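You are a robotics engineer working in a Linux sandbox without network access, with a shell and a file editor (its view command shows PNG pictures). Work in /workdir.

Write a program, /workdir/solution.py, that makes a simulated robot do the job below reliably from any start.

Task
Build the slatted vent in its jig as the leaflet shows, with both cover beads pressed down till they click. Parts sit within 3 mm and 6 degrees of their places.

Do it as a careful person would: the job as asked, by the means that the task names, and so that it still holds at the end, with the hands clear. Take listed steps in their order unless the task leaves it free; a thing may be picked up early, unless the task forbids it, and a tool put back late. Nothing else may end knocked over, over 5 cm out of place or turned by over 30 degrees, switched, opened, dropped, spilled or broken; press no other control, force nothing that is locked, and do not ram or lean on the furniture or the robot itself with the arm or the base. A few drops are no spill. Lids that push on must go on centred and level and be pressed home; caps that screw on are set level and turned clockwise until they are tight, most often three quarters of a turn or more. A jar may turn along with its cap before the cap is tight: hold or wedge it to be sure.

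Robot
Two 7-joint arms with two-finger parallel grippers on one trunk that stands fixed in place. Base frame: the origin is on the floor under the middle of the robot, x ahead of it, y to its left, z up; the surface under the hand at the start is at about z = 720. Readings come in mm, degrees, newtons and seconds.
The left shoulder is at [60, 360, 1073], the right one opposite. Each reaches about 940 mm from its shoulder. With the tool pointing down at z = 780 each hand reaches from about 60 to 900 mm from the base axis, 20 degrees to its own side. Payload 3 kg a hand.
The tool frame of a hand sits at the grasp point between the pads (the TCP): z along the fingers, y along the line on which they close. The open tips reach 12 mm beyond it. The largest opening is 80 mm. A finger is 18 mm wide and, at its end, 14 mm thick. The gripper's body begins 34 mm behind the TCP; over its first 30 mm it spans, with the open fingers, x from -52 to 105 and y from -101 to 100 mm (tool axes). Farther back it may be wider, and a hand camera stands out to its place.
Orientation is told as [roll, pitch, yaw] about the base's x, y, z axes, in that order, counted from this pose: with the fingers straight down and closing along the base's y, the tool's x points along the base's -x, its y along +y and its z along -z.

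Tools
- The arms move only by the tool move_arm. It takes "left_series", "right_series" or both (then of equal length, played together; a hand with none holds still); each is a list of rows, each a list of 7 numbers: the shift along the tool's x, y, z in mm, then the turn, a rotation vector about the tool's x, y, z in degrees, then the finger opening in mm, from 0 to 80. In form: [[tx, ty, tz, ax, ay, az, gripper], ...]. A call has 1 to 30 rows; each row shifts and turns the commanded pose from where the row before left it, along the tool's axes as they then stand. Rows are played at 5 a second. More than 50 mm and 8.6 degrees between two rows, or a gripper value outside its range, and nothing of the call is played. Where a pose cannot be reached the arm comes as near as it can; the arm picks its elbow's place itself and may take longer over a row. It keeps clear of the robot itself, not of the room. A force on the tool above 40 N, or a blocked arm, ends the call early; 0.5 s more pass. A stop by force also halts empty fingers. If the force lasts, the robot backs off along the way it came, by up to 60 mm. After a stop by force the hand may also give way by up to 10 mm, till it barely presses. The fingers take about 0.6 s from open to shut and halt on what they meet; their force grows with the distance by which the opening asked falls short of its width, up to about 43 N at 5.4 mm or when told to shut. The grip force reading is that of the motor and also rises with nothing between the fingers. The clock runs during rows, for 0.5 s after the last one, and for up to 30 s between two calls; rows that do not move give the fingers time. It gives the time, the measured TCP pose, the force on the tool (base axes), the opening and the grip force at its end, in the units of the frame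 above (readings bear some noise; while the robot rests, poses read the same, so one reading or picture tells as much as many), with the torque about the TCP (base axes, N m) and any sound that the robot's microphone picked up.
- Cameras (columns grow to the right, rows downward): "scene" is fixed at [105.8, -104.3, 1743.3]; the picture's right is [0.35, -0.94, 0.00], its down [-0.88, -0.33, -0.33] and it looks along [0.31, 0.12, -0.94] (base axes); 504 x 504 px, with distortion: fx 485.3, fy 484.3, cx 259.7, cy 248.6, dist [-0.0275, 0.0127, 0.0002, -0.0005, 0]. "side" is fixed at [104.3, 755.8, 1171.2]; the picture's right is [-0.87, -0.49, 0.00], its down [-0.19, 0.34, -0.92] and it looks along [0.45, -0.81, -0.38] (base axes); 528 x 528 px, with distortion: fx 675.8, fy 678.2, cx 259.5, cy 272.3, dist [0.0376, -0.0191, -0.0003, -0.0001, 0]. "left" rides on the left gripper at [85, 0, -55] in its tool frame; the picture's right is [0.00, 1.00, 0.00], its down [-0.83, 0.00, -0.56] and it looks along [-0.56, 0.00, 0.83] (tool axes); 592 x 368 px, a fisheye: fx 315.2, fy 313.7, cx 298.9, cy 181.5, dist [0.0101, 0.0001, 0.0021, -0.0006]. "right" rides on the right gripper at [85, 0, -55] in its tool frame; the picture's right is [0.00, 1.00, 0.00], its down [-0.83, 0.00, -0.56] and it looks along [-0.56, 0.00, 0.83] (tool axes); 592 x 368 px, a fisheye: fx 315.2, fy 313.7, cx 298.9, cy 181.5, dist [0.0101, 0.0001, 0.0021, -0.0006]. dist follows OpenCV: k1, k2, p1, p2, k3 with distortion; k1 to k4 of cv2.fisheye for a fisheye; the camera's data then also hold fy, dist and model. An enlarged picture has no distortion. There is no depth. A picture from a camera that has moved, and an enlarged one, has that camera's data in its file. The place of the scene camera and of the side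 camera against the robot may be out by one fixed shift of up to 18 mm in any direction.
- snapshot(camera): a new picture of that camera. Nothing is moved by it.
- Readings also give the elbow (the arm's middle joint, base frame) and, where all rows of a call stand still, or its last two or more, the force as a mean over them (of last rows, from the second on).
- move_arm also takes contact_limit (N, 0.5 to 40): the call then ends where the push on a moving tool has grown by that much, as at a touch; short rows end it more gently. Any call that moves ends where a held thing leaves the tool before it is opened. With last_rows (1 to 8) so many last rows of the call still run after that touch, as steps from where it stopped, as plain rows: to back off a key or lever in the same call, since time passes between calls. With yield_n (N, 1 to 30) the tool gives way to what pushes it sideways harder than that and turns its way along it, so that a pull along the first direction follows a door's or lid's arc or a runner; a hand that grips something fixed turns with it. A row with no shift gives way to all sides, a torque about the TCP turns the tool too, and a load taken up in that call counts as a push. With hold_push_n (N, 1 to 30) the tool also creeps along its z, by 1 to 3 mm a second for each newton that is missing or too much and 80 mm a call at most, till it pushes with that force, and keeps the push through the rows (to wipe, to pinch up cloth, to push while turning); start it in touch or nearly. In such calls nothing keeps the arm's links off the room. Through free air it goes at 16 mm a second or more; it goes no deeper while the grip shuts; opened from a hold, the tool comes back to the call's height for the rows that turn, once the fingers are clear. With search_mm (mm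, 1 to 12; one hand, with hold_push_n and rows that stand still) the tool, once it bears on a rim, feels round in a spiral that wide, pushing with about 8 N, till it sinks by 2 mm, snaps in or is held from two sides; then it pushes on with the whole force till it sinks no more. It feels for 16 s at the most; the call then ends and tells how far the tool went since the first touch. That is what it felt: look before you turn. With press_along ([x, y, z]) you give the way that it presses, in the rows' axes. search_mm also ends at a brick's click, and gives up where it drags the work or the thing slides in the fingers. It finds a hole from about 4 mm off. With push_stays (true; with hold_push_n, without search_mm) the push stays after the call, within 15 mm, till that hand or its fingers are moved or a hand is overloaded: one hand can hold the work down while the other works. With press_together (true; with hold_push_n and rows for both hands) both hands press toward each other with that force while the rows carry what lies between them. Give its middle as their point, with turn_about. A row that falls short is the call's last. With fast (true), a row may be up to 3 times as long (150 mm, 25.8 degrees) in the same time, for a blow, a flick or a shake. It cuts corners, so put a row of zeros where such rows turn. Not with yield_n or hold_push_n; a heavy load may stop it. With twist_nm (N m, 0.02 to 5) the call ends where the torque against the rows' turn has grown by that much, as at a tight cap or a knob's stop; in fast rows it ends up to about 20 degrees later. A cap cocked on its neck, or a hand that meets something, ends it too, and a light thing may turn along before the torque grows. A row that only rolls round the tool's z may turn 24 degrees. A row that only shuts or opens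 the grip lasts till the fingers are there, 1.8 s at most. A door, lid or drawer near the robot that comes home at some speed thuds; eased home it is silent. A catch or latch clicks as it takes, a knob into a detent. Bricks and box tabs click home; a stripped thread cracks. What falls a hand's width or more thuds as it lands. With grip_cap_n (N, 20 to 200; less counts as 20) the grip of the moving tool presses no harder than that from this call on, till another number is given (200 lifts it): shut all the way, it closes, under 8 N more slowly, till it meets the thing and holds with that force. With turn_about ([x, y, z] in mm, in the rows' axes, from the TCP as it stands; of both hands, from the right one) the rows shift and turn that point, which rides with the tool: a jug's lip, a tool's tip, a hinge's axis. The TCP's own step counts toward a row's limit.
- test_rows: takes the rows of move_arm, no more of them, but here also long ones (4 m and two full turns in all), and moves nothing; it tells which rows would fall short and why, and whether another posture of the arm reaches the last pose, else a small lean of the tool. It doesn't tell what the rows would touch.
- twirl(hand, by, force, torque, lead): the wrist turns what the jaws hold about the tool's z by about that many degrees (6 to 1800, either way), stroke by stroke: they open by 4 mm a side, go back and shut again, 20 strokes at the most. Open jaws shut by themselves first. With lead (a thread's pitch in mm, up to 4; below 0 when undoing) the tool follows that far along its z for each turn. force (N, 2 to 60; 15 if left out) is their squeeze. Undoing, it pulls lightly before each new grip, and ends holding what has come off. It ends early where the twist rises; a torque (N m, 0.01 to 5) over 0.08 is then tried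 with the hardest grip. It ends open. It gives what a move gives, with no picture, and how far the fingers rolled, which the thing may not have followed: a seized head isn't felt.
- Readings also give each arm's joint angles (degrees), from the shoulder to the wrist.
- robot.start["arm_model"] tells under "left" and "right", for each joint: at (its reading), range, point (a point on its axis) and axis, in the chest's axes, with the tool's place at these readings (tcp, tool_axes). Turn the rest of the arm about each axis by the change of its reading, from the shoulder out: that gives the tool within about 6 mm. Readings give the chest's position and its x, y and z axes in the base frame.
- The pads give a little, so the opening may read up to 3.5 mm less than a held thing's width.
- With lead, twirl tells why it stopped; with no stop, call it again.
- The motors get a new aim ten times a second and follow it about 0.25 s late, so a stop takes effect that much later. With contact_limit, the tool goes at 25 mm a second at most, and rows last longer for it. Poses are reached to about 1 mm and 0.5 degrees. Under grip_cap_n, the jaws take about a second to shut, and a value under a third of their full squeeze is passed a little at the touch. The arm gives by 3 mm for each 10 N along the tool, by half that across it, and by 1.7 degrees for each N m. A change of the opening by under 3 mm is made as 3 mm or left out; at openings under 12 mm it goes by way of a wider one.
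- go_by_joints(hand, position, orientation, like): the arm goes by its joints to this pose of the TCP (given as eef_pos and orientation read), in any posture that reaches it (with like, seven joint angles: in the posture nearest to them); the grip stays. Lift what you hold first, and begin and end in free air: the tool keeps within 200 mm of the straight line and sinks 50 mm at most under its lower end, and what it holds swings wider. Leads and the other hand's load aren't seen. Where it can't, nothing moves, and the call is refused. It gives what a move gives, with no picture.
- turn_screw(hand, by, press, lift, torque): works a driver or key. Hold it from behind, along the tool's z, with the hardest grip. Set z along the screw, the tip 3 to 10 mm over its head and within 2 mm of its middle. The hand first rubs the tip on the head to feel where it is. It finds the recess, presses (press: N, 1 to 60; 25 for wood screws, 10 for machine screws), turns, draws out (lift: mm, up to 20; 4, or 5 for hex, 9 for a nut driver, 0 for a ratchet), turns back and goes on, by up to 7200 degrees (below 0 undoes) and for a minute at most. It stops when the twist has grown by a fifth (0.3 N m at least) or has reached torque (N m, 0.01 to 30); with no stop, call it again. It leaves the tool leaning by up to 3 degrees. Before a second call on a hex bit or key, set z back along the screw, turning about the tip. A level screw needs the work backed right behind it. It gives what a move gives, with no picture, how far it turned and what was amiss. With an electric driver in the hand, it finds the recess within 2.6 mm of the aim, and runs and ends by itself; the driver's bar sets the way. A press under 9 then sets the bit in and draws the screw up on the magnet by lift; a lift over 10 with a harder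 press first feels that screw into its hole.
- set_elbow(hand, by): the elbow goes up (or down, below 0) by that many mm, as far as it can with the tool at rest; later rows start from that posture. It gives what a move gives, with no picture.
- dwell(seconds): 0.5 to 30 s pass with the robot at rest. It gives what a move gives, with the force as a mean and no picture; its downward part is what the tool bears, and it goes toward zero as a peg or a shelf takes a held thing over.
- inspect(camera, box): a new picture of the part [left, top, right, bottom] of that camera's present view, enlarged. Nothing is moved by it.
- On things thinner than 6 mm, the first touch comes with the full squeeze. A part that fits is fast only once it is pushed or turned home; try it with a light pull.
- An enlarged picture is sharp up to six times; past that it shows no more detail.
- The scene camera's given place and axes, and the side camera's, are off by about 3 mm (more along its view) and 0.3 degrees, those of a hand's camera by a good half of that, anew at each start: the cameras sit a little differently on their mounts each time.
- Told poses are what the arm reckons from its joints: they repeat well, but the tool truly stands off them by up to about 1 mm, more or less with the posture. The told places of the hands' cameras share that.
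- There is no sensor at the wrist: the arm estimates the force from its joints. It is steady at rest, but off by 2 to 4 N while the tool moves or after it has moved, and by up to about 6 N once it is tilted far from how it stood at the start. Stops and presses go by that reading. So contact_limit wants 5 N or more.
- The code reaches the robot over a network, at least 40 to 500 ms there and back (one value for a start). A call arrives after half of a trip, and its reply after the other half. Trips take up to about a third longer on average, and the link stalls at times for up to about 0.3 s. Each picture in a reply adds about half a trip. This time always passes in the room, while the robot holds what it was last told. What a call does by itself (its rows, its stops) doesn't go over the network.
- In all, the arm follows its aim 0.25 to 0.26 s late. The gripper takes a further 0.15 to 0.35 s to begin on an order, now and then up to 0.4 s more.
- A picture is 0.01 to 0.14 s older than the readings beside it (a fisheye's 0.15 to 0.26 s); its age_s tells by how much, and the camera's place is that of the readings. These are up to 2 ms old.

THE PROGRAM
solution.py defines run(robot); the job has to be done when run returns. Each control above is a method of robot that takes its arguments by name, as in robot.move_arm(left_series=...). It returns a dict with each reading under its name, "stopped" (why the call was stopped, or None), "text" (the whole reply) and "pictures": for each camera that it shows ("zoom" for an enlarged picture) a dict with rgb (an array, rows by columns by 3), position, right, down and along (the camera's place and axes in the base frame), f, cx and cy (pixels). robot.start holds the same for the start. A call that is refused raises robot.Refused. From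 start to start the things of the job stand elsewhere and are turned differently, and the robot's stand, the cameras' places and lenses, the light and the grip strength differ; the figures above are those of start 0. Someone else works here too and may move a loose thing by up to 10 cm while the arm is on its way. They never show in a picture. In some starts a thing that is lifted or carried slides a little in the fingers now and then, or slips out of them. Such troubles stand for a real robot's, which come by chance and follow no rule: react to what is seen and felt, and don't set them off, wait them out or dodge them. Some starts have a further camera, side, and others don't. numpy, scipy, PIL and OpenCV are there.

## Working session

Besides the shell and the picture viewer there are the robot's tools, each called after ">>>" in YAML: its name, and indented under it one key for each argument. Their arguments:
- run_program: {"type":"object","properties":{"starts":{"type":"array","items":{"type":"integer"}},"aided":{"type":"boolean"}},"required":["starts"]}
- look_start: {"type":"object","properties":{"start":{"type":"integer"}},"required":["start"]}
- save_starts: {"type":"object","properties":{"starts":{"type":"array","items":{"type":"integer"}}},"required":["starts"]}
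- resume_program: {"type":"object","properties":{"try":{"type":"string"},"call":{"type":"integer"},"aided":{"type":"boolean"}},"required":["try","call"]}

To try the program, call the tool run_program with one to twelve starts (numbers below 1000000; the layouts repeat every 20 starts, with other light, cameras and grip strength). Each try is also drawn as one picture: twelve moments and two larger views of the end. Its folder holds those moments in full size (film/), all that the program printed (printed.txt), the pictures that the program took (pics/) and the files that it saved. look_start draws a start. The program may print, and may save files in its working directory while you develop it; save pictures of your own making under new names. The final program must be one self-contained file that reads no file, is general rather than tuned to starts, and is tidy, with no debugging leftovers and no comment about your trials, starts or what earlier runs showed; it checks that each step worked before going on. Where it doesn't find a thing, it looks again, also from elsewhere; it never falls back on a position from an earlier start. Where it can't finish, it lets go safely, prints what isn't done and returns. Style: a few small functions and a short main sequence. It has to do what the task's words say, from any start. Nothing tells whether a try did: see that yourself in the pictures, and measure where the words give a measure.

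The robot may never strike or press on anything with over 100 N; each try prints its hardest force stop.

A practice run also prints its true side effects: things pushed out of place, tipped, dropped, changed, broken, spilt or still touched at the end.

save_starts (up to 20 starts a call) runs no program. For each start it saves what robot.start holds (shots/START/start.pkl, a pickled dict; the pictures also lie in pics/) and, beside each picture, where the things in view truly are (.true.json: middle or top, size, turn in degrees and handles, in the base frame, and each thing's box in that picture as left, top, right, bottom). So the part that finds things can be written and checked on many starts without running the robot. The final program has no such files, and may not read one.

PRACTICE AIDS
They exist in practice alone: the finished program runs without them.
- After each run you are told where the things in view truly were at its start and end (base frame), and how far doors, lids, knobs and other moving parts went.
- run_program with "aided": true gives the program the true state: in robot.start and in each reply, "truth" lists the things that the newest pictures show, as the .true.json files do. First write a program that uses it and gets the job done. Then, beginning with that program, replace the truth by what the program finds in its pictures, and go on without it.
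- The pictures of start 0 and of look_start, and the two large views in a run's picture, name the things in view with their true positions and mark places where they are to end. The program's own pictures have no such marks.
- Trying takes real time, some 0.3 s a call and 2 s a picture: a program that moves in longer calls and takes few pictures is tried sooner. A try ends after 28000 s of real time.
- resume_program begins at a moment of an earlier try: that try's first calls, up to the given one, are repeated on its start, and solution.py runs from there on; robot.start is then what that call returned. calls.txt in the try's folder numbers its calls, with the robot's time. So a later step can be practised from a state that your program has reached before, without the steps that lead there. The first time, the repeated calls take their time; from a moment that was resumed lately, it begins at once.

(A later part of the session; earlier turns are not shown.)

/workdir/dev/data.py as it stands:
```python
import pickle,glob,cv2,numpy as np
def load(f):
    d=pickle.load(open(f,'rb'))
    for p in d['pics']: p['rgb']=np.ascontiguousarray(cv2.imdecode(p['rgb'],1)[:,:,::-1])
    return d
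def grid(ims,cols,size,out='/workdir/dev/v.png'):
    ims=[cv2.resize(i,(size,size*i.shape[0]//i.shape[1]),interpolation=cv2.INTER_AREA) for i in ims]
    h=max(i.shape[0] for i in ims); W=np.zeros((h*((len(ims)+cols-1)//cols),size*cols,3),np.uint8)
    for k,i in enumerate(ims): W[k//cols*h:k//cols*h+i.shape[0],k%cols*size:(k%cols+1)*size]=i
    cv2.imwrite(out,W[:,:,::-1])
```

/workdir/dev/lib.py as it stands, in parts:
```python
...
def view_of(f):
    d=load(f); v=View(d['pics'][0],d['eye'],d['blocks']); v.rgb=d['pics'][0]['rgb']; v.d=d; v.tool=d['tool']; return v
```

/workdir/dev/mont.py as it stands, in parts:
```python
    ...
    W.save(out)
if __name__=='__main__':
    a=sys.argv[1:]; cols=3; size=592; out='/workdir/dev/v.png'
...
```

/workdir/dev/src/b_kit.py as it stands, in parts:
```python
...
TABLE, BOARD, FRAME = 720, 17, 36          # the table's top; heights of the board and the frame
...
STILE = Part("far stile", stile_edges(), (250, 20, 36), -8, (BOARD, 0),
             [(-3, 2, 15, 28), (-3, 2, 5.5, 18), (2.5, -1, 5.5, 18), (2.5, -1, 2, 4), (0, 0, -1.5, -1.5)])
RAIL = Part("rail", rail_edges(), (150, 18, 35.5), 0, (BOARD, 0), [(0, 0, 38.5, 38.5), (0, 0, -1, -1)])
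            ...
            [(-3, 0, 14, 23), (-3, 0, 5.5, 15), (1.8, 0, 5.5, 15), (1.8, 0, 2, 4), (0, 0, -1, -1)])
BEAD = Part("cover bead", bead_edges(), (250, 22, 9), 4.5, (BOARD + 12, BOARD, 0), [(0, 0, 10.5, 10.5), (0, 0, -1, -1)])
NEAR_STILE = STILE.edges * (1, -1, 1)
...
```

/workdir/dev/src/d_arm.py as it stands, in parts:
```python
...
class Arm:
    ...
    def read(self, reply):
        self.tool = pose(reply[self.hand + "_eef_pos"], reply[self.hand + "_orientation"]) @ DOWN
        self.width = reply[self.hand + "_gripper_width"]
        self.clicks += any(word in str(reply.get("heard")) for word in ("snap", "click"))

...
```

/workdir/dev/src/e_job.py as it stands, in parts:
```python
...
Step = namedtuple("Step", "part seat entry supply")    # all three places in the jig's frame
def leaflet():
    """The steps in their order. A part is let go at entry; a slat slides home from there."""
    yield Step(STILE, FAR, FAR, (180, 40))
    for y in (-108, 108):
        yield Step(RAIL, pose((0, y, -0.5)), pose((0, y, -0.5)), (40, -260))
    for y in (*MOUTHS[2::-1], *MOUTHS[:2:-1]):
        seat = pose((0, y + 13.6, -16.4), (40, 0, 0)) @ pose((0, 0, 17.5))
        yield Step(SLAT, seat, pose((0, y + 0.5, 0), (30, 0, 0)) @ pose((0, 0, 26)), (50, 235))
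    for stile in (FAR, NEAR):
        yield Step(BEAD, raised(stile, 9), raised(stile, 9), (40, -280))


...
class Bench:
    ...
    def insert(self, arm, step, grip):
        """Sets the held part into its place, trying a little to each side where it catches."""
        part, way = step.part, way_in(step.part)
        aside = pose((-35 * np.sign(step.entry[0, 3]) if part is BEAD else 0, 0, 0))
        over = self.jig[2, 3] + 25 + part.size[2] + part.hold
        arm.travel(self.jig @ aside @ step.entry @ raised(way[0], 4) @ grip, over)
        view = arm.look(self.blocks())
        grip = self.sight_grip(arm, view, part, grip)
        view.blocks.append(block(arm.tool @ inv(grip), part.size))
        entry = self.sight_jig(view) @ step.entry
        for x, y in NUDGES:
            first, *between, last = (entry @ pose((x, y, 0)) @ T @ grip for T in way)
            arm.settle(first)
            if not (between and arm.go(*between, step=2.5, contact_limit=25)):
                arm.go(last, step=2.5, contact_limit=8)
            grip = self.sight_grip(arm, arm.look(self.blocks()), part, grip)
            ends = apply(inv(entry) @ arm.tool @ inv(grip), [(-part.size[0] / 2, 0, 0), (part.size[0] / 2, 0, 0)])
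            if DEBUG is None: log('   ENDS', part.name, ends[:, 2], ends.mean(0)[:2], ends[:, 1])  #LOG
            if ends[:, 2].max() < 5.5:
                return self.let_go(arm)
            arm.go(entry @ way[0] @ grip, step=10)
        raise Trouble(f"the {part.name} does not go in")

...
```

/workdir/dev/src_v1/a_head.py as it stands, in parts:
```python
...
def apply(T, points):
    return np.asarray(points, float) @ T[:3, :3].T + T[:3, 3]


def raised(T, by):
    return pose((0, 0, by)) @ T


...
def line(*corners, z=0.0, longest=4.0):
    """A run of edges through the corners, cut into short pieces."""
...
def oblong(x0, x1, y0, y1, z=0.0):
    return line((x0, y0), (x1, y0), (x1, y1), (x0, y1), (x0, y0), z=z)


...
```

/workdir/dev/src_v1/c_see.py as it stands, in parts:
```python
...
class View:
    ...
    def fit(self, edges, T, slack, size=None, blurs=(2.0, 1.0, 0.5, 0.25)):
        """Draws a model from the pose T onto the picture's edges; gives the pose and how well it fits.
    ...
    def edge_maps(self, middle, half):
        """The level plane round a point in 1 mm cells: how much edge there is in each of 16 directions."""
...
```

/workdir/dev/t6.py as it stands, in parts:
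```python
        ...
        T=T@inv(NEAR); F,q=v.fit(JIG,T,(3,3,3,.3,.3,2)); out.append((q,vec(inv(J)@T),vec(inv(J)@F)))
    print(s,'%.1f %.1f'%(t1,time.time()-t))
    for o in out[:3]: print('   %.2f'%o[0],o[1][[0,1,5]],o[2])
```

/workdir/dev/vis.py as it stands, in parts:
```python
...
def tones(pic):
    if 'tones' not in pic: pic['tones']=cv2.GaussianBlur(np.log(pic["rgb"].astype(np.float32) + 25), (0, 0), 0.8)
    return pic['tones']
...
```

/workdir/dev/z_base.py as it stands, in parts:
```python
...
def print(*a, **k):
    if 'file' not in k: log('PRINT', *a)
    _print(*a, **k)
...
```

```bash
cd /workdir/dev; python - <<'E'
s=open('src/b_kit.py').read()
s=s.replace("[(-3, 2, 15, 28), (-3, 2, 5.5, 18), (2.5, -1, 5.5, 18), (2.5, -1, 2, 4), (0, 0, -1.5, -1.5)]","[(-3, 2, 15, 28), (-3, 2, 6, 18), (2.5, -2, 6, 18), (2.5, -2, 1, 2), (0, -0.5, -1.5, -1.5)]")
s=s.replace("[(0, 0, 10.5, 10.5), (0, 0, -1, -1)]","[(0, 0, 8.5, 8.5), (0, 0, -3, -3)]")
open('src/b_kit.py','w').write(s)
s=open('src/e_job.py').read()
s=s.replace("yield Step(BEAD, raised(stile, 9), raised(stile, 9), (40, -280))","yield Step(BEAD, raised(stile, 9), raised(stile, 11), (40, -280))").replace("max() < 5.5","max() < 2.5")
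open('src/e_job.py','w').write(s)
E
cat > fall.py <<'E'
from lib import *
def box_edges(size):
    l, w, h = np.divide(size, (2, 2, 1))
    posts = [line((x, y, 0), (x, y, -h)) for x in (-l, l) for y in (-w, w)]
    return np.vstack([oblong(-l, l, -w, w), oblong(-l, l, -w, w, -h), *posts])
def unit(v): return v / norm(v, axis=-1, keepdims=True)
def faces(self, length, width, middle, radius, count=30, tries=3000):
    half = radius + length // 2
    maps = np.array([cv2.GaussianBlur(cv2.dilate(m, np.ones((3, 3))), (0, 0), 1) for m in self.edge_maps(middle, half)])
    eye, rng, found = self.eye[:3, 3], np.random.default_rng(0), []
    at_height = lambda rays, z: eye + rays * (z - eye[2]) / rays[..., 2:]
    along, across = np.linspace(-0.45, 0.45, 8), np.array([-0.3, 0, 0.3])
    outline = np.array([*product(along, (-0.5, 0.5)), *product((-0.5, 0.5), across)]) * (length, width)
    grey = cv2.normalize(self.tones.mean(2), None, 0, 255, cv2.NORM_MINMAX, cv2.CV_8U)
    for segment in cv2.createLineSegmentDetector().detect(grey)[0].reshape(-1, 2, 2):
        rays = np.c_[(segment - self.centre) / self.f, (1, 1)] @ self.eye[:3, :3].T
        a, b = at_height(rays, middle[2])
        if not 0.25 < norm(b - a) / length < 1.2 or norm((a + b) / 2 - middle) > half:
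            continue
        z, slope, slide, roll = rng.uniform((TABLE, -0.35, -0.5, 0), (TABLE + 80, 0.35, 0.5, 2 * np.pi), (tries, 4)).T[..., None]
        a, b = at_height(rays[0], z), at_height(rays[1], z + slope * norm(b - a))
        x = unit(b - a)
        level = unit(np.cross((0, 0, 1), x))
        y = np.cos(roll) * level + np.sin(roll) * np.cross(x, level)
        centre = (a + b) / 2 + x * slide * (length + 4 - norm(b - a, axis=1, keepdims=True)) + y * width / 2
        spots = at_height(centre[:, None] + outline @ np.stack([x, y], 1) - eye, middle[2]) - middle + half
        run = spots[:, [14] * 16 + [18] * 3 + [21] * 3] - spots[:, [0] * 16 + [16] * 3 + [19] * 3]
        ways = np.rint(np.arctan2(run[..., 1], run[..., 0]) * 16 / np.pi).astype(int) % 16
        u, v, _ = np.moveaxis(np.clip(np.rint(spots), 0, 2 * half).astype(int), 2, 0)
        s = maps[ways, v, u]
        score = s[:, 0:16:2].mean(1) * s[:, 1:16:2].mean(1) * (s[:, 16:19].mean(1) + 0.2) * (s[:, 19:].mean(1) + 0.2)
        normal = np.cross(x, y); facing = (normal * unit(eye - centre)).sum(1)
        score *= np.abs(facing) > 0.25
        for i in np.argsort(-score)[:3]:
            T = np.eye(4); k = np.sign(facing[i])
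            T[:3] = np.transpose([x[i], k * y[i], k * normal[i], centre[i]])
            found.append((T, score[i]))
    return sorted(found, key=lambda f: -f[1])[:count]
def cases(kind='slat'):
    for d,txt,vs in pickle.load(open('/workdir/dev/drops.pkl','rb')):
        if not txt.startswith(kind): continue
        at=np.array([float(x) for x in txt.split('[')[1].strip(' ]').split()])
        A,B=[view_of(f'{d}/{v}_survey.pkl') for v in vs]
        prev=load(glob.glob(f'{d}/v{int(vs[0][1:])-3:03d}_*.pkl')[0])
        key='slat' if kind=='slat' else 'bead'
        now={tuple(t['centre']):t for t in A.d['truth']+B.d['truth'] if key in t['name']}
        old=[np.array(t['centre']) for f in sorted(glob.glob(d+'/v*_survey.pkl')) if f<f'{d}/{vs[0]}' for t in pickle.load(open(f,'rb'))['truth'] if key in t['name']]
        new=[t for c,t in now.items() if min([norm(np.array(c)-o) for o in old]+[99])>3]
        t=min(new or now.values(),key=lambda t:norm(np.array(t['centre'])[:2]-at[:2]))
        yield d[-7:]+vs[0],at,A,B,t,list(now.values())
if __name__=='__main__':
    size=(143,35,6); E=box_edges(size); ims=[]
    for name,at,A,B,t,al in cases():
        t0=time.time(); c=faces(A,143,35,np.array([*at[:2],765]),70,60); t1=time.time()
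        mid=lambda T:apply(T,(0,0,-3)); err=lambda T:norm(mid(T)-t['centre']); errall=lambda T:min(norm(mid(T)-u['centre']) for u in al)
        fits=[]
        for T,s in c:
            T,qa=A.fit(E,T,(4,4,8,10,6,3),size,(3,2,1,.5,.3)); T2,qb=B.fit(E,T,(3,3,3,5,3,2),size,(2,1,.5,.3)); T3,qa2=A.fit(E,T2,(1,1,1,1,1,1),size,(1,.5,.3))
            fits.append((T3,qa,qb,qa2,s))
        good=[(i,f) for i,f in enumerate(fits) if err(f[0])<5]; bad=[f for f in fits if errall(f[0])>8]
        Q=lambda f:(f[2]*f[3])**.5
        g=max(good,key=lambda x:Q(x[1])) if good else None; b=max(bad,key=Q) if bad else None
        print(name,'off %.0f'%norm(np.array(t['centre'])[:2]-at[:2]),'z',t['centre'][2],'tilt',t['tilt'],'n',len(good),'rank',good[0][0] if good else '-', 'true',np.array(g[1][1:4]) if g else None,'err %.1f'%err(g[1][0]) if g else '','false',np.array(b[1:4]) if b else None, (mid(b[0])-A.d['jig'][:3,3]).round() if b else '','%.1f %.1f'%(t1-t0,time.time()-t1),flush=True)
E
timeout 550 python fall.py
```

```text
_start0v026 off 97 z 761.0 tilt 96 n 0 rank - true None  false [0.7  0.72 0.69] [-14. 101. -28.] 0.2 1.8
_start0v031 off 34 z 764.0 tilt 90 n 6 rank 0 true [0.91 0.94 0.9 ] err 1.6 false [0.7  0.84 0.72] [ 86.  40. -37.] 0.2 1.8
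_start0v036 off 38 z 756.0 tilt 40 n 0 rank - true None  false [0.57 0.58 0.6 ] [ -20. -132.  -46.] 0.2 1.4
_start0v041 off 49 z 761.0 tilt 96 n 4 rank 6 true [0.5  0.84 0.7 ] err 2.1 false [0.64 0.63 0.65] [ 87.  71. -40.] 0.2 1.6
_start0v046 off 9 z 782.0 tilt 46 n 0 rank - true None  false [0.83 0.86 0.78] [ 84.  32. -33.] 0.3 2.7
_start0v051 off 10 z 776.0 tilt 90 n 0 rank - true None  false [0.71 0.69 0.71] [-90.  -2. -25.] 0.2 2.0
_start1v026 off 73 z 769.0 tilt 67 n 6 rank 0 true [0.88 0.92 0.88] err 3.2 false [0.57 0.7  0.62] [-19. 156.  -2.] 0.2 2.5
_start1v031 off 96 z 747.0 tilt 64 n 4 rank 0 true [0.87 0.85 0.87] err 0.8 false [0.68 0.72 0.74] [ -6. 108. -39.] 0.2 1.3
_start1v036 off 89 z 752.0 tilt 90 n 0 rank - true None  false [0.72 0.71 0.72] [123. 107. -34.] 0.2 1.9
_start1v041 off 37 z 756.0 tilt 40 n 0 rank - true None  false [0.86 0.79 0.86] [-13.  74.  -9.] 0.2 2.0
_start1v046 off 24 z 776.0 tilt 90 n 3 rank 26 true [0.74 0.86 0.73] err 1.3 false [0.87 0.71 0.86] [-18.  73.  -5.] 0.2 2.1
start11v029 off 17 z 764.0 tilt 78 n 0 rank - true None  false [0.78 0.67 0.76] [ 20. -43. -16.] 0.2 1.3
start11v034 off 74 z 765.0 tilt 81 n 12 rank 1 true [0.88 0.82 0.88] err 2.4 false [0.8  0.7  0.83] [ -13. -104.  -26.] 0.2 1.6
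start11v039 off 91 z 779.0 tilt 102 n 3 rank 48 true [0.91 0.87 0.91] err 2.8 false [0.68 0.67 0.68] [  -8. -107.  -41.] 0.2 1.8
start11v044 off 18 z 780.0 tilt 90 n 0 rank - true None  false [0.7  0.62 0.7 ] [ -4. 129. -46.] 0.2 1.9
start11v049 off 53 z 766.0 tilt 0 n 6 rank 0 true [0.92 0.89 0.92] err 2.8 false [0.89 0.81 0.87] [ 67. 121.  -0.] 0.2 1.9
start11v056 off 53 z 752.0 tilt 90 n 0 rank - true None  false [0.82 0.81 0.85] [ 94. 128.  -8.] 0.2 1.8
start14v026 off 79 z 790.0 tilt 0 n 4 rank 14 true [0.88 0.88 0.88] err 1.5 false [0.75 0.68 0.77] [-11. 103. -11.] 0.1 1.3
start14v031 off 32 z 764.0 tilt 90 n 5 rank 5 true [0.87 0.94 0.9 ] err 2.3 false [0.63 0.73 0.75] [ 10. -56.  -1.] 0.2 1.5
start14v036 off 52 z 764.0 tilt 90 n 0 rank - true None  false [0.81 0.67 0.77] [-12. -95.  -5.] 0.2 1.5
start14v041 off 32 z 767.0 tilt 110 n 0 rank - true None  false [0.71 0.73 0.77] [-90.   0. -26.] 0.3 2.6
start14v046 off 41 z 764.0 tilt 98 n 0 rank - true None  false [0.69 0.73 0.65] [ 54. 114.  -5.] 0.2 2.5
start14v051 off 70 z 754.0 tilt 0 n 0 rank - true None  false [0.68 0.64 0.7 ] [-34. 284. -45.] 0.2 2.1
start16v032 off 29 z 764.0 tilt 90 n 6 rank 0 true [0.91 0.95 0.91] err 1.3 false [0.8  0.67 0.8 ] [-12. -20. -24.] 0.2 1.7
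start16v037 off 72 z 769.0 tilt 57 n 4 rank 1 true [0.85 0.83 0.83] err 0.8 false [0.47 0.75 0.7 ] [-83. -53. -11.] 0.2 2.8
start16v042 off 27 z 776.0 tilt 90 n 0 rank - true None  false [0.77 0.66 0.63] [-88.  -2. -22.] 0.3 2.4
start16v047 off 65 z 765.0 tilt 102 n 5 rank 5 true [0.86 0.88 0.87] err 1.6 false [0.75 0.69 0.76] [-91.  -3. -36.] 0.2 2.2
start16v052 off 86 z 752.0 tilt 90 n 5 rank 1 true [0.63 0.65 0.66] err 2.1 false [0.76 0.7  0.72] [-91.  -3. -28.] 0.2 2.0
_start4v026 off 38 z 762.0 tilt 82 n 0 rank - true None  false [0.84 0.76 0.79] [ -15. -107.  -29.] 0.2 1.5
_start4v031 off 55 z 765.0 tilt 101 n 6 rank 1 true [0.86 0.95 0.86] err 2.3 false [0.65 0.72 0.67] [ -6. 101. -31.] 0.2 1.8
_start4v036 off 45 z 781.0 tilt 112 n 4 rank 10 true [0.93 0.91 0.92] err 1.5 false [0.74 0.65 0.76] [-15. -98.  12.] 0.2 2.0
_start4v041 off 53 z 776.0 tilt 90 n 6 rank 0 true [0.72 0.77 0.7 ] err 3.5 false [0.63 0.67 0.66] [-93.   1.  -4.] 0.2 1.8
_start4v046 off 68 z 759.0 tilt 90 n 6 rank 6 true [0.85 0.79 0.85] err 3.5 false [0.78 0.67 0.68] [71. 53. -0.] 0.2 1.9
_start4v051 off 41 z 781.0 tilt 99 n 3 rank 31 true [0.8  0.93 0.84] err 3.1 false [0.83 0.64 0.8 ] [-16. -95. -18.] 0.2 1.8
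_start7v032 off 50 z 775.0 tilt 85 n 0 rank - true None  false [0.7  0.79 0.59] [ -18. -107.  -20.] 0.1 1.1
_start7v037 off 88 z 752.0 tilt 93 n 6 rank 0 true [0.85 0.85 0.85] err 1.8 false [0.64 0.66 0.66] [-12.  94. -10.] 0.1 1.4
_start7v042 off 32 z 764.0 tilt 90 n 0 rank - true None  false [0.65 0.74 0.56] [ -1. 109. -48.] 0.2 1.9
_start7v047 off 25 z 782.0 tilt 51 n 0 rank - true None  false [0.69 0.62 0.68] [-94.   1. -39.] 0.2 2.0
_start7v052 off 75 z 760.0 tilt 83 n 0 rank - true None  false [0.68 0.66 0.73] [-105.    4.   33.] 0.2 1.9
```

```bash
cd /workdir; ls; ls dev dev/src; cat dev/build.sh; wc -l dev/src/*.py; cat dev/src/a_head.py dev/src/b_kit.py
```

```text
__pycache__
dev
pics
runs
shots
solution.py
start0
dev:
aided.py
base.py
build.sh
data.py
drops.pkl
fall.py
lib.py
m1.py
m2.py
m3.py
m4.py
mont.py
rect.py
scenes0.png
scenes1.png
show.py
src
src_v1
t1.py
t10.py
t11.py
t12.py
t13.py
t2.py
t3.py
t4.py
t5.py
t6.py
t7.py
t8.py
t9.py
truth.py
v.png
v2.png
v3.png
v4.png
vis.py
x1.py
z_base.py
z_drop.py

dev/src:
a_head.py
b_kit.py
c_see.py
d_arm.py
e_job.py
z_debug.py
#!/bin/bash
# build.sh debug|final
cd /workdir/dev/src
if [ "$1" = final ]; then cat [a-y]_*.py | grep -v '#DBG' | grep -v '#LOG' | sed -e :a -e '/^\n*$/{$d;N;ba' -e '}' > /workdir/solution.py; else cat [a-z]_*.py | grep -v '#DBG' > /workdir/solution.py; fi
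python -m py_compile /workdir/solution.py && wc -l /workdir/solution.py
   69 dev/src/a_head.py
   67 dev/src/b_kit.py
  115 dev/src/c_see.py
  112 dev/src/d_arm.py
  234 dev/src/e_job.py
   80 dev/src/z_debug.py
  677 total
"""Builds the slatted vent: far stile, two rails, six slats and two cover beads.

Everything is found with the hand cameras, by laying the parts' edges over the picture.
Poses are 4 x 4 matrices in mm and degrees. A part's frame lies in the middle of its top
face with x along it; the jig's frame lies midway between the stiles' top faces, with x
toward the far stile.
"""
from collections import namedtuple
from itertools import product

import cv2
import numpy as np
from numpy.linalg import inv, norm
from scipy.spatial.transform import Rotation


# ---------------------------------------------------------------- geometry

def pose(at=(0, 0, 0), rpy=(0, 0, 0)):
    T = np.eye(4)
    T[:3, :3] = Rotation.from_euler("xyz", rpy, degrees=True).as_matrix()
    T[:3, 3] = at
    return T


def apply(T, points):
    return np.asarray(points, float) @ T[:3, :3].T + T[:3, 3]


def raised(T, by):
    return pose((0, 0, by)) @ T


def turn_of(T):
    return Rotation.from_matrix(T[:3, :3]).as_rotvec(degrees=True)


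def yaw_of(T):
    return np.degrees(np.arctan2(T[1, 0], T[0, 0]))


def line(*corners, z=0.0, longest=4.0):
    """A run of edges through the corners, cut into short pieces."""
    corners = np.array([(*corner, z)[:3] for corner in corners], float)
    pieces = []
    for a, b in zip(corners, corners[1:]):
        cuts = np.linspace(a, b, int(np.ceil(norm(b - a) / longest)) + 1)
        pieces += zip(cuts, cuts[1:])
    return np.array(pieces)


def oblong(x0, x1, y0, y1, z=0.0):
    return line((x0, y0), (x1, y0), (x1, y1), (x0, y1), (x0, y0), z=z)


def ring(x, y, radius, z=0.0):
    angles = np.arange(9) * np.pi / 4
    return line(*zip(x + radius * np.cos(angles), y + radius * np.sin(angles)), z=z)


def both(edges, mirror):
    return np.vstack([edges, edges * mirror])


def block(T, size):
    """The box that a part of this size fills at the pose T."""
    return T, np.multiply(size, (-0.5, -0.5, -1)), np.multiply(size, (0.5, 0.5, 0))


# ---------------------------------------------------------------- the kit and the hand

TABLE, BOARD, FRAME = 720, 17, 36          # the table's top; heights of the board and the frame
MOUTHS = np.arange(6) * 30 - 88.6          # where the slots open, along a stile
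PINS = (-60, 60)
DOWN = pose(rpy=(0, 180, 0))
FAR, NEAR = pose((75, 0, 0), (0, 0, 90)), pose((-75, 0, 0), (0, 0, 90))


def stile_edges():
    socket = np.array([(5.6, 10), (7.9, -0.3), (-7.9, -0.3), (-5.6, 10)])
    mouth = np.array([(6.3, 10), (6.3, 3), (-6.3, 3.5), (-6.3, 10)])
    cuts = [socket + (108, 0), *(mouth + (x, 0) for x in MOUTHS[::-1]), socket - (108, 0)]
    rim = line((-125, 10), (-125, -10), (125, -10), (125, 10), *np.vstack(cuts), (-125, 10))
    return np.vstack([rim, *(ring(x, 0, 2, 8) for x in PINS)])


def rail_edges():
    half = line((-64.5, -9.2), (64.5, -9.2), (64.5, -5.1), (75, -7.7), (75, 7.7), (64.5, 5.1), (64.5, 9.2))
    return both(half, (-1, -1, 1))


def slat_edges():
    end = np.vstack([line((71.5, -2.4), (71.5, 2.4), longest=1.7), line((71.5, -2), (71.5, 2), z=-35, longest=2)])
    return np.vstack([both(line((-71.5, 3), (71.5, 3)), (1, -1, 1)), both(end, (-1, 1, 1))])


def bead_edges():
    return np.vstack([oblong(-125, 125, -11.1, 11.1), *(ring(x, 0, 3.6) for x in PINS)])


def jig_edges():
    screws = [ring(x, y, 2.6, -23.7) for x, y in ((92, 42), (60, 132.3), (84, 132.3))]
    stops = both(np.vstack([oblong(52.4, 91.6, 126, 138.6, -24), *screws]), (1, -1, 1))
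    fence, plate = oblong(85.6, 98.6, -70, 70, -24), oblong(-64, 64, -89.5, 89.5, -32)
    return np.vstack([apply(NEAR, NEAR_STILE), stops, fence, plate])


def pad_edges(opening):
    """The rims of the finger pads that the hand's camera sees, in the tool's frame."""
    rims = [((9, 9.1, -5.9), (9, 9.1, 6)), ((8, 8, -6.9), (-8, 8, -6.9)),
            ((9, 2.5, 8), (9, 8.1, 8)), ((-9, 2.5, -6.6), (-9, 7, -6.6))]
    return both(np.vstack([line(*rim, longest=2.5) for rim in rims]) + (0, opening / 2, 0), (1, -1, 1))


def hand_blocks(tool, opening):
    finger = [(-0.5, 16, -8, 13), (8, 22, -16, -7), (11, 28, -36, -15)]
    boxes = [((-11, side * (opening / 2 + y0), z0), (11, side * (opening / 2 + y1), z1))
             for side in (-1, 1) for y0, y1, z0, z1 in finger]
    return [(tool, np.array(a), np.array(b)) for a, b in boxes + [((-30, -102, -100), (20, 102, -34))]]


# hold: the TCP over the top face. rests: heights over the table at which the part may stand.
# way: how it goes in, as shifts along and across it and the heights of its two ends. A stile
# and a slat go in with one end first, slide up to that end's stop, and are then laid level.
Part = namedtuple("Part", "name edges size hold rests way")
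STILE = Part("far stile", stile_edges(), (250, 20, 36), -8, (BOARD, 0),
             [(-3, 2, 15, 28), (-3, 2, 6, 18), (2.5, -2, 6, 18), (2.5, -2, 1, 2), (0, -0.5, -1.5, -1.5)])
RAIL = Part("rail", rail_edges(), (150, 18, 35.5), 0, (BOARD, 0), [(0, 0, 38.5, 38.5), (0, 0, -1, -1)])
SLAT = Part("slat", slat_edges(), (143, 6, 35), 2, (BOARD, 0),
            [(-3, 0, 14, 23), (-3, 0, 5.5, 15), (1.8, 0, 5.5, 15), (1.8, 0, 2, 4), (0, 0, -1, -1)])
BEAD = Part("cover bead", bead_edges(), (250, 22, 9), 4.5, (BOARD + 12, BOARD, 0), [(0, 0, 8.5, 8.5), (0, 0, -3, -3)])
NEAR_STILE = STILE.edges * (1, -1, 1)
STILES = np.vstack([apply(NEAR, NEAR_STILE), apply(FAR, STILE.edges)])
JIG = jig_edges()
```

```bash
cd /workdir; cat dev/src/c_see.py dev/src/d_arm.py
```

```text
# ---------------------------------------------------------------- seeing

def sample(image, uv):
    return cv2.remap(image, uv.astype(np.float32), None, cv2.INTER_LINEAR, borderMode=cv2.BORDER_REPLICATE)


def sides_of(edges):
    """Sorts pieces of edge into a model's two long sides (0, 1) and its two ends (2, 3)."""
    run, middle = np.abs(edges[:, 1] - edges[:, 0]), edges.mean(1) - edges.mean((0, 1))
    return np.where(run[:, 0] > 5 * norm(run[:, 1:], axis=1), middle[:, 1] > 0, 2 + (middle[:, 0] > 0))


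def best_of(fits):
    return max(fits, key=lambda fit: fit[1])


class View:
    """A picture, the pose of its camera, and the boxes that hide things in it."""

    def __init__(self, picture, eye, blocks):
        self.tones = cv2.GaussianBlur(np.log(picture["rgb"].astype(np.float32) + 25), (0, 0), 0.8)
        self.f, self.centre = picture["f"], np.array([picture["cx"], picture["cy"]])
        self.eye, self.blocks = eye, blocks

    def project(self, points):
        local = apply(inv(self.eye), points)
        return local[..., :2] / np.maximum(local[..., 2:], 1.0) * self.f + self.centre

    def sees(self, points, blocks=()):
        uv = self.project(points)
        seen = ((uv > 4) & (uv < np.array(self.tones.shape[1::-1]) - 5)).all(-1)
        for T, corner, opposite in [*self.blocks, *blocks]:
            eye = apply(inv(T), self.eye[:3, 3])
            ray = apply(inv(T), points) - eye + 1e-9
            a, b = (corner - eye) / ray, (opposite - eye) / ray
            seen &= np.minimum(a, b).max(-1) > np.minimum(np.maximum(a, b).min(-1), 0.995)
        return seen

    def edges_near(self, ends, reach):
        """For each piece: its normal in the picture, and place and strength of the edges beside it."""
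        along = ends[:, 1] - ends[:, 0]
        normal = along[:, ::-1] * (1, -1) / (norm(along, axis=1, keepdims=True) + 1e-9)
        offsets = np.arange(-reach, reach + 0.1, 0.5)
        spots = ends[:, None, 0] + along[:, None] * np.linspace(0.1, 0.9, 7)[:, None]
        uv = spots[:, :, None] + normal[:, None, None] * offsets[:, None]
        profile = sample(self.tones, uv.reshape(-1, len(offsets), 2)).reshape(len(ends), 7, -1, 3).mean(1)
        slope = norm(profile[:, 3:] - profile[:, :-3], axis=2) / 1.5
        before, here, after = slope[:, :-2], slope[:, 1:-1], slope[:, 2:]
        peak = (here > before) & (here >= after)
        where = offsets[1:-4] + 0.75 + 0.25 * (before - after) / np.minimum(before - 2 * here + after, -1e-9)
        return normal, np.where(peak, where, 0), peak * here ** 2 / (here ** 2 + 0.02 ** 2)

    def fit(self, edges, T, slack, size=None, blurs=(2.0, 1.0, 0.5, 0.25)):
        """Draws a model from the pose T onto the picture's edges; gives the pose and how well it fits.

        slack tells how far each of the six coordinates may be out. With size, the model hides itself.
        """
        slack, shift = np.array(slack, float), np.zeros(6)
        placed = lambda s: T @ pose(s[:3], s[3:])
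        for blur in blurs:
            middles = apply(placed(shift), edges.mean(1))
            seen = self.sees(middles, [block(placed(shift), size)] if size else [])
            if seen.sum() < 12:
                return T, 0.0
            ends = self.project(apply(placed(shift), edges[seen]))
            spread = np.maximum(blur * self.f / norm(middles[seen] - self.eye[:3, 3], axis=1), 0.8)[:, None]
            normal, where, strength = self.edges_near(ends, min(np.ceil(3 * spread.max()) + 2, 60))
            moved = lambda s: ((self.project(apply(placed(s), edges[seen])) - ends).mean(1) * normal).sum(1)
            J = np.stack([moved(shift + 0.01 * axis) / 0.01 for axis in np.eye(6)], 1) / spread
            for _ in range(6):
                miss = (where - moved(shift)[:, None]) / spread
                match = strength * np.exp(-miss ** 2 / 2)
                share = match / (match.sum(1, keepdims=True) + 0.15)
                shift += np.linalg.solve(J.T * share.sum(1) @ J + np.diag(slack ** -2),
                                         J.T @ (share * miss).sum(1) - shift / slack ** 2)
        sides, support = sides_of(edges)[seen], match.max(1)
        if DEBUG is not None: DEBUG.update(ends=ends, sup=support, side=sides, pieces=edges[seen], normal=normal, res=(share*miss*spread).sum(1)/(share.sum(1)+1e-9)*norm(middles[seen] - self.eye[:3, 3], axis=1)/self.f)  #DBG
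        per_side = [(support[sides == side].sum() + 0.6) / ((sides == side).sum() + 1) for side in range(4)]
        return placed(shift), np.prod(per_side) ** 0.25

    def edge_maps(self, middle, half):
        """The level plane round a point in 1 mm cells: how much edge there is in each of 16 directions."""
        steps = np.arange(-half, half + 1.0)
        plane = np.dstack([*np.meshgrid(steps, steps), np.zeros((len(steps),) * 2)]) + middle
        gy, gx = np.gradient(cv2.GaussianBlur(sample(self.tones, self.project(plane)), (0, 0), 0.6), axis=(0, 1))
        a, b = (gx * gx - gy * gy).sum(2), (2 * gx * gy).sum(2)
        power, near = np.hypot(a, b), np.ones((3, 3))
        seen = cv2.resize(self.sees(plane[::4, ::4]).astype(np.float32), power.shape)
        scale = seen / (0.3 * (cv2.dilate(power, near) + 0.02 ** 2))
        return [cv2.dilate((np.maximum(-a * np.cos(turn) - b * np.sin(turn) - 0.7 * power, 0) * scale).astype(np.float32), near)
                for turn in np.arange(16) * np.pi / 8]

    def search(self, edges, middle, radius, yaws, count=8):
        """The likeliest level poses of a model's top outline within radius of a point, at its height."""
        top = edges[(edges[..., 2] == 0).all(1)]
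        sides, margin, span = sides_of(top), int(norm(top, axis=2).max()) + 1, 2 * radius + 1
        maps = self.edge_maps(middle, radius + margin)
        best, best_yaw = np.zeros((2, radius + 1, radius + 1))
        for yaw in yaws:
            turned = apply(pose(rpy=(0, 0, yaw)), top)
            run, spots = turned[:, 1] - turned[:, 0], np.rint(turned.mean(1)).astype(int) + margin
            ways = np.rint(np.arctan2(run[:, 1], run[:, 0]) * 16 / np.pi).astype(int) % 16
            sums = np.zeros((4, *best.shape), np.float32)
            for side, way, (x, y, _) in zip(sides, ways, spots):
                sums[side] += maps[way][y:y + span:2, x:x + span:2]
            score = (sums / np.bincount(sides)[:, None, None] + [[[0]], [[0]], [[0.4]], [[0.4]]]).prod(0)
            best_yaw[score > best], best = yaw, np.maximum(best, score)
        found = []
        for _ in range(count):
            y, x = np.unravel_index(best.argmax(), best.shape)
            found.append(pose(middle + (2 * x - radius, 2 * y - radius, 0), (0, 0, best_yaw[y, x])))
            cv2.circle(best, (int(x), int(y)), 3, 0, -1)
        return found


# ---------------------------------------------------------------- moving

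class Trouble(Exception):
    """A step has not gone as it should."""


def rows_between(a, b, step):
    move = inv(a) @ b
    shift, turn = move[:3, 3], turn_of(move)
    count = int(np.ceil(max(norm(shift) / step, norm(turn) / 8, 1)))
    return [[*Rotation.from_rotvec(-turn * i / count, degrees=True).apply(shift / count), *turn / count]
            for i in range(count)]


class Arm:
    def __init__(self, robot, hand):
        self.robot, self.hand, self.side = robot, hand, 1 if hand == "left" else -1
        self.opening, self.clicks, self.calibrated, self.partner = 80, 0, False, None
        self.read(robot.start)
        eye, picture = np.eye(4), robot.start["pictures"][hand]
        eye[:3] = np.transpose([picture[key] for key in ("right", "down", "along", "position")])
        self.mount = inv(self.tool) @ eye

    def read(self, reply):
        self.tool = pose(reply[self.hand + "_eef_pos"], reply[self.hand + "_orientation"]) @ DOWN
        self.width = reply[self.hand + "_gripper_width"]
        self.clicks += any(word in str(reply.get("heard")) for word in ("snap", "click"))

    def go(self, *goals, opening=None, step=40, rest=0, **limits):
        """Moves the tool through the goals; tells whether a touch ended the move."""
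        self.opening = self.opening if opening is None else opening
        rows = [row for a, b in zip((self.tool, *goals), goals) for row in rows_between(a, b, step)]
        rows = [[float(value) for value in (*row, self.opening)] for row in rows + [[0] * 6] * rest]
        for first in range(0, len(rows), 30):
            reply = self.robot.move_arm(**{self.hand + "_series": rows[first:first + 30]}, **limits)
            self.read(reply)
            if reply["stopped"] and (not limits or "left the tool" in reply["stopped"]):
                raise Trouble(f"{self.hand} arm stopped: {reply['stopped']}")
            if reply["stopped"]:
                return True
        return False

    def bearing(self, T):
        """Distance of a tool pose from the shoulder, and its yaw counted from the wrist's middle."""
        x, y = T[0, 3] - 60, T[1, 3] - 360 * self.side
        twist = yaw_of(T @ DOWN) - np.degrees(np.arctan2(y, x)) + 45 * self.side
        return np.hypot(x, y), (twist + 180) % 360 - 180

    def strain(self, T):
        """How much of the arm's reach or of its wrist's travel a tool pose takes up."""
        reach, twist = self.bearing(T)
        return max(reach / 790, 295 / reach, abs(twist) / 164)

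    def travel(self, goal, over, **options):
        """Goes up to a height, across, and down to the goal, turning the way that the wrist allows."""
        start, end = (raised(T, max(0, over - T[2, 3])) for T in (self.tool, goal))
        turn = (yaw_of(end @ DOWN) - yaw_of(start @ DOWN) + 180) % 360 - 180
        turn += 360 * round((self.bearing(end)[1] - self.bearing(start)[1] - turn) / 360)
        midway = pose((start[:3, 3] + end[:3, 3]) / 2, (0, 0, yaw_of(start @ DOWN) + turn / 2)) @ DOWN
        self.go(start, midway, end, goal, rest=2, **options)

    def settle(self, goal, within=0.5):
        """Creeps up on a pose until the ends of what the hand holds stand where they should."""
        ends = [(-70, 0, 30), (70, 0, 30)]
        for share in (1, 0.6, 0.6, 0.6, 0.6):
            move = inv(self.tool) @ goal
            self.go(self.tool @ pose(move[:3, 3] * share, turn_of(move) * share))
            miss = norm((apply(inv(goal) @ self.tool, ends) - ends)[:, :2], axis=1).max()
            if miss < within:
                break
        if miss > 3:
            raise Trouble(f"{self.hand} arm falls {miss:.0f} mm short")

    def swing(self, goal):
        """Takes the empty hand to a pose high over the bench, and unwinds the arm on the way."""
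        self.go(raised(self.tool, max(0, TABLE + 200 - self.tool[2, 3])))
        angles = Rotation.from_matrix((goal @ DOWN)[:3, :3]).as_euler("xyz", degrees=True)
        try:
            self.read(self.robot.go_by_joints(hand=self.hand, position=goal[:3, 3].tolist(),
                                              orientation=angles.tolist(), like=[0, 0, 0, 130, 0, 50, 0]))
        except self.robot.Refused:
            self.travel(goal, 0)

    def park(self):
        spot = pose((430, 570 * self.side, TABLE + 290)) @ DOWN
        if norm(self.tool[:3, 3] - spot[:3, 3]) > 20:
            self.swing(spot)

    def approach(self, goal, opening):
        """Brings the empty hand down to a pose, with the other arm out of the way."""
        self.partner.park()
        self.swing(raised(goal, max(0, TABLE + 200 - goal[2, 3])))
        self.go(goal, opening=opening, rest=3)

    def look(self, blocks=()):
        picture = self.robot.inspect(camera=self.hand, box=[112, 0, 480, 368])["pictures"]["zoom"]
        return View(picture, self.tool @ self.mount, [*hand_blocks(self.tool, self.width), *blocks])

    def calibrate(self):
        """Learns how the camera sits on the hand from where it sees the finger pads."""
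        for opening in (80, 55, 30):
            self.go(opening=opening, rest=4)
            view = self.look()
            view.blocks = []
            seen, quality = best_of(view.fit(pad_edges(self.width), self.tool @ pose(shift), (3, 3, 3, 0.17, 0.17, 0.17))
                                    for shift in product(range(-6, 7, 3), range(-6, 7, 2), range(-6, 7, 3)))
            if quality > 0.78:
                self.mount, self.calibrated = inv(seen) @ view.eye, True
                return
        raise Trouble(f"the {self.hand} camera does not show the fingers")
```

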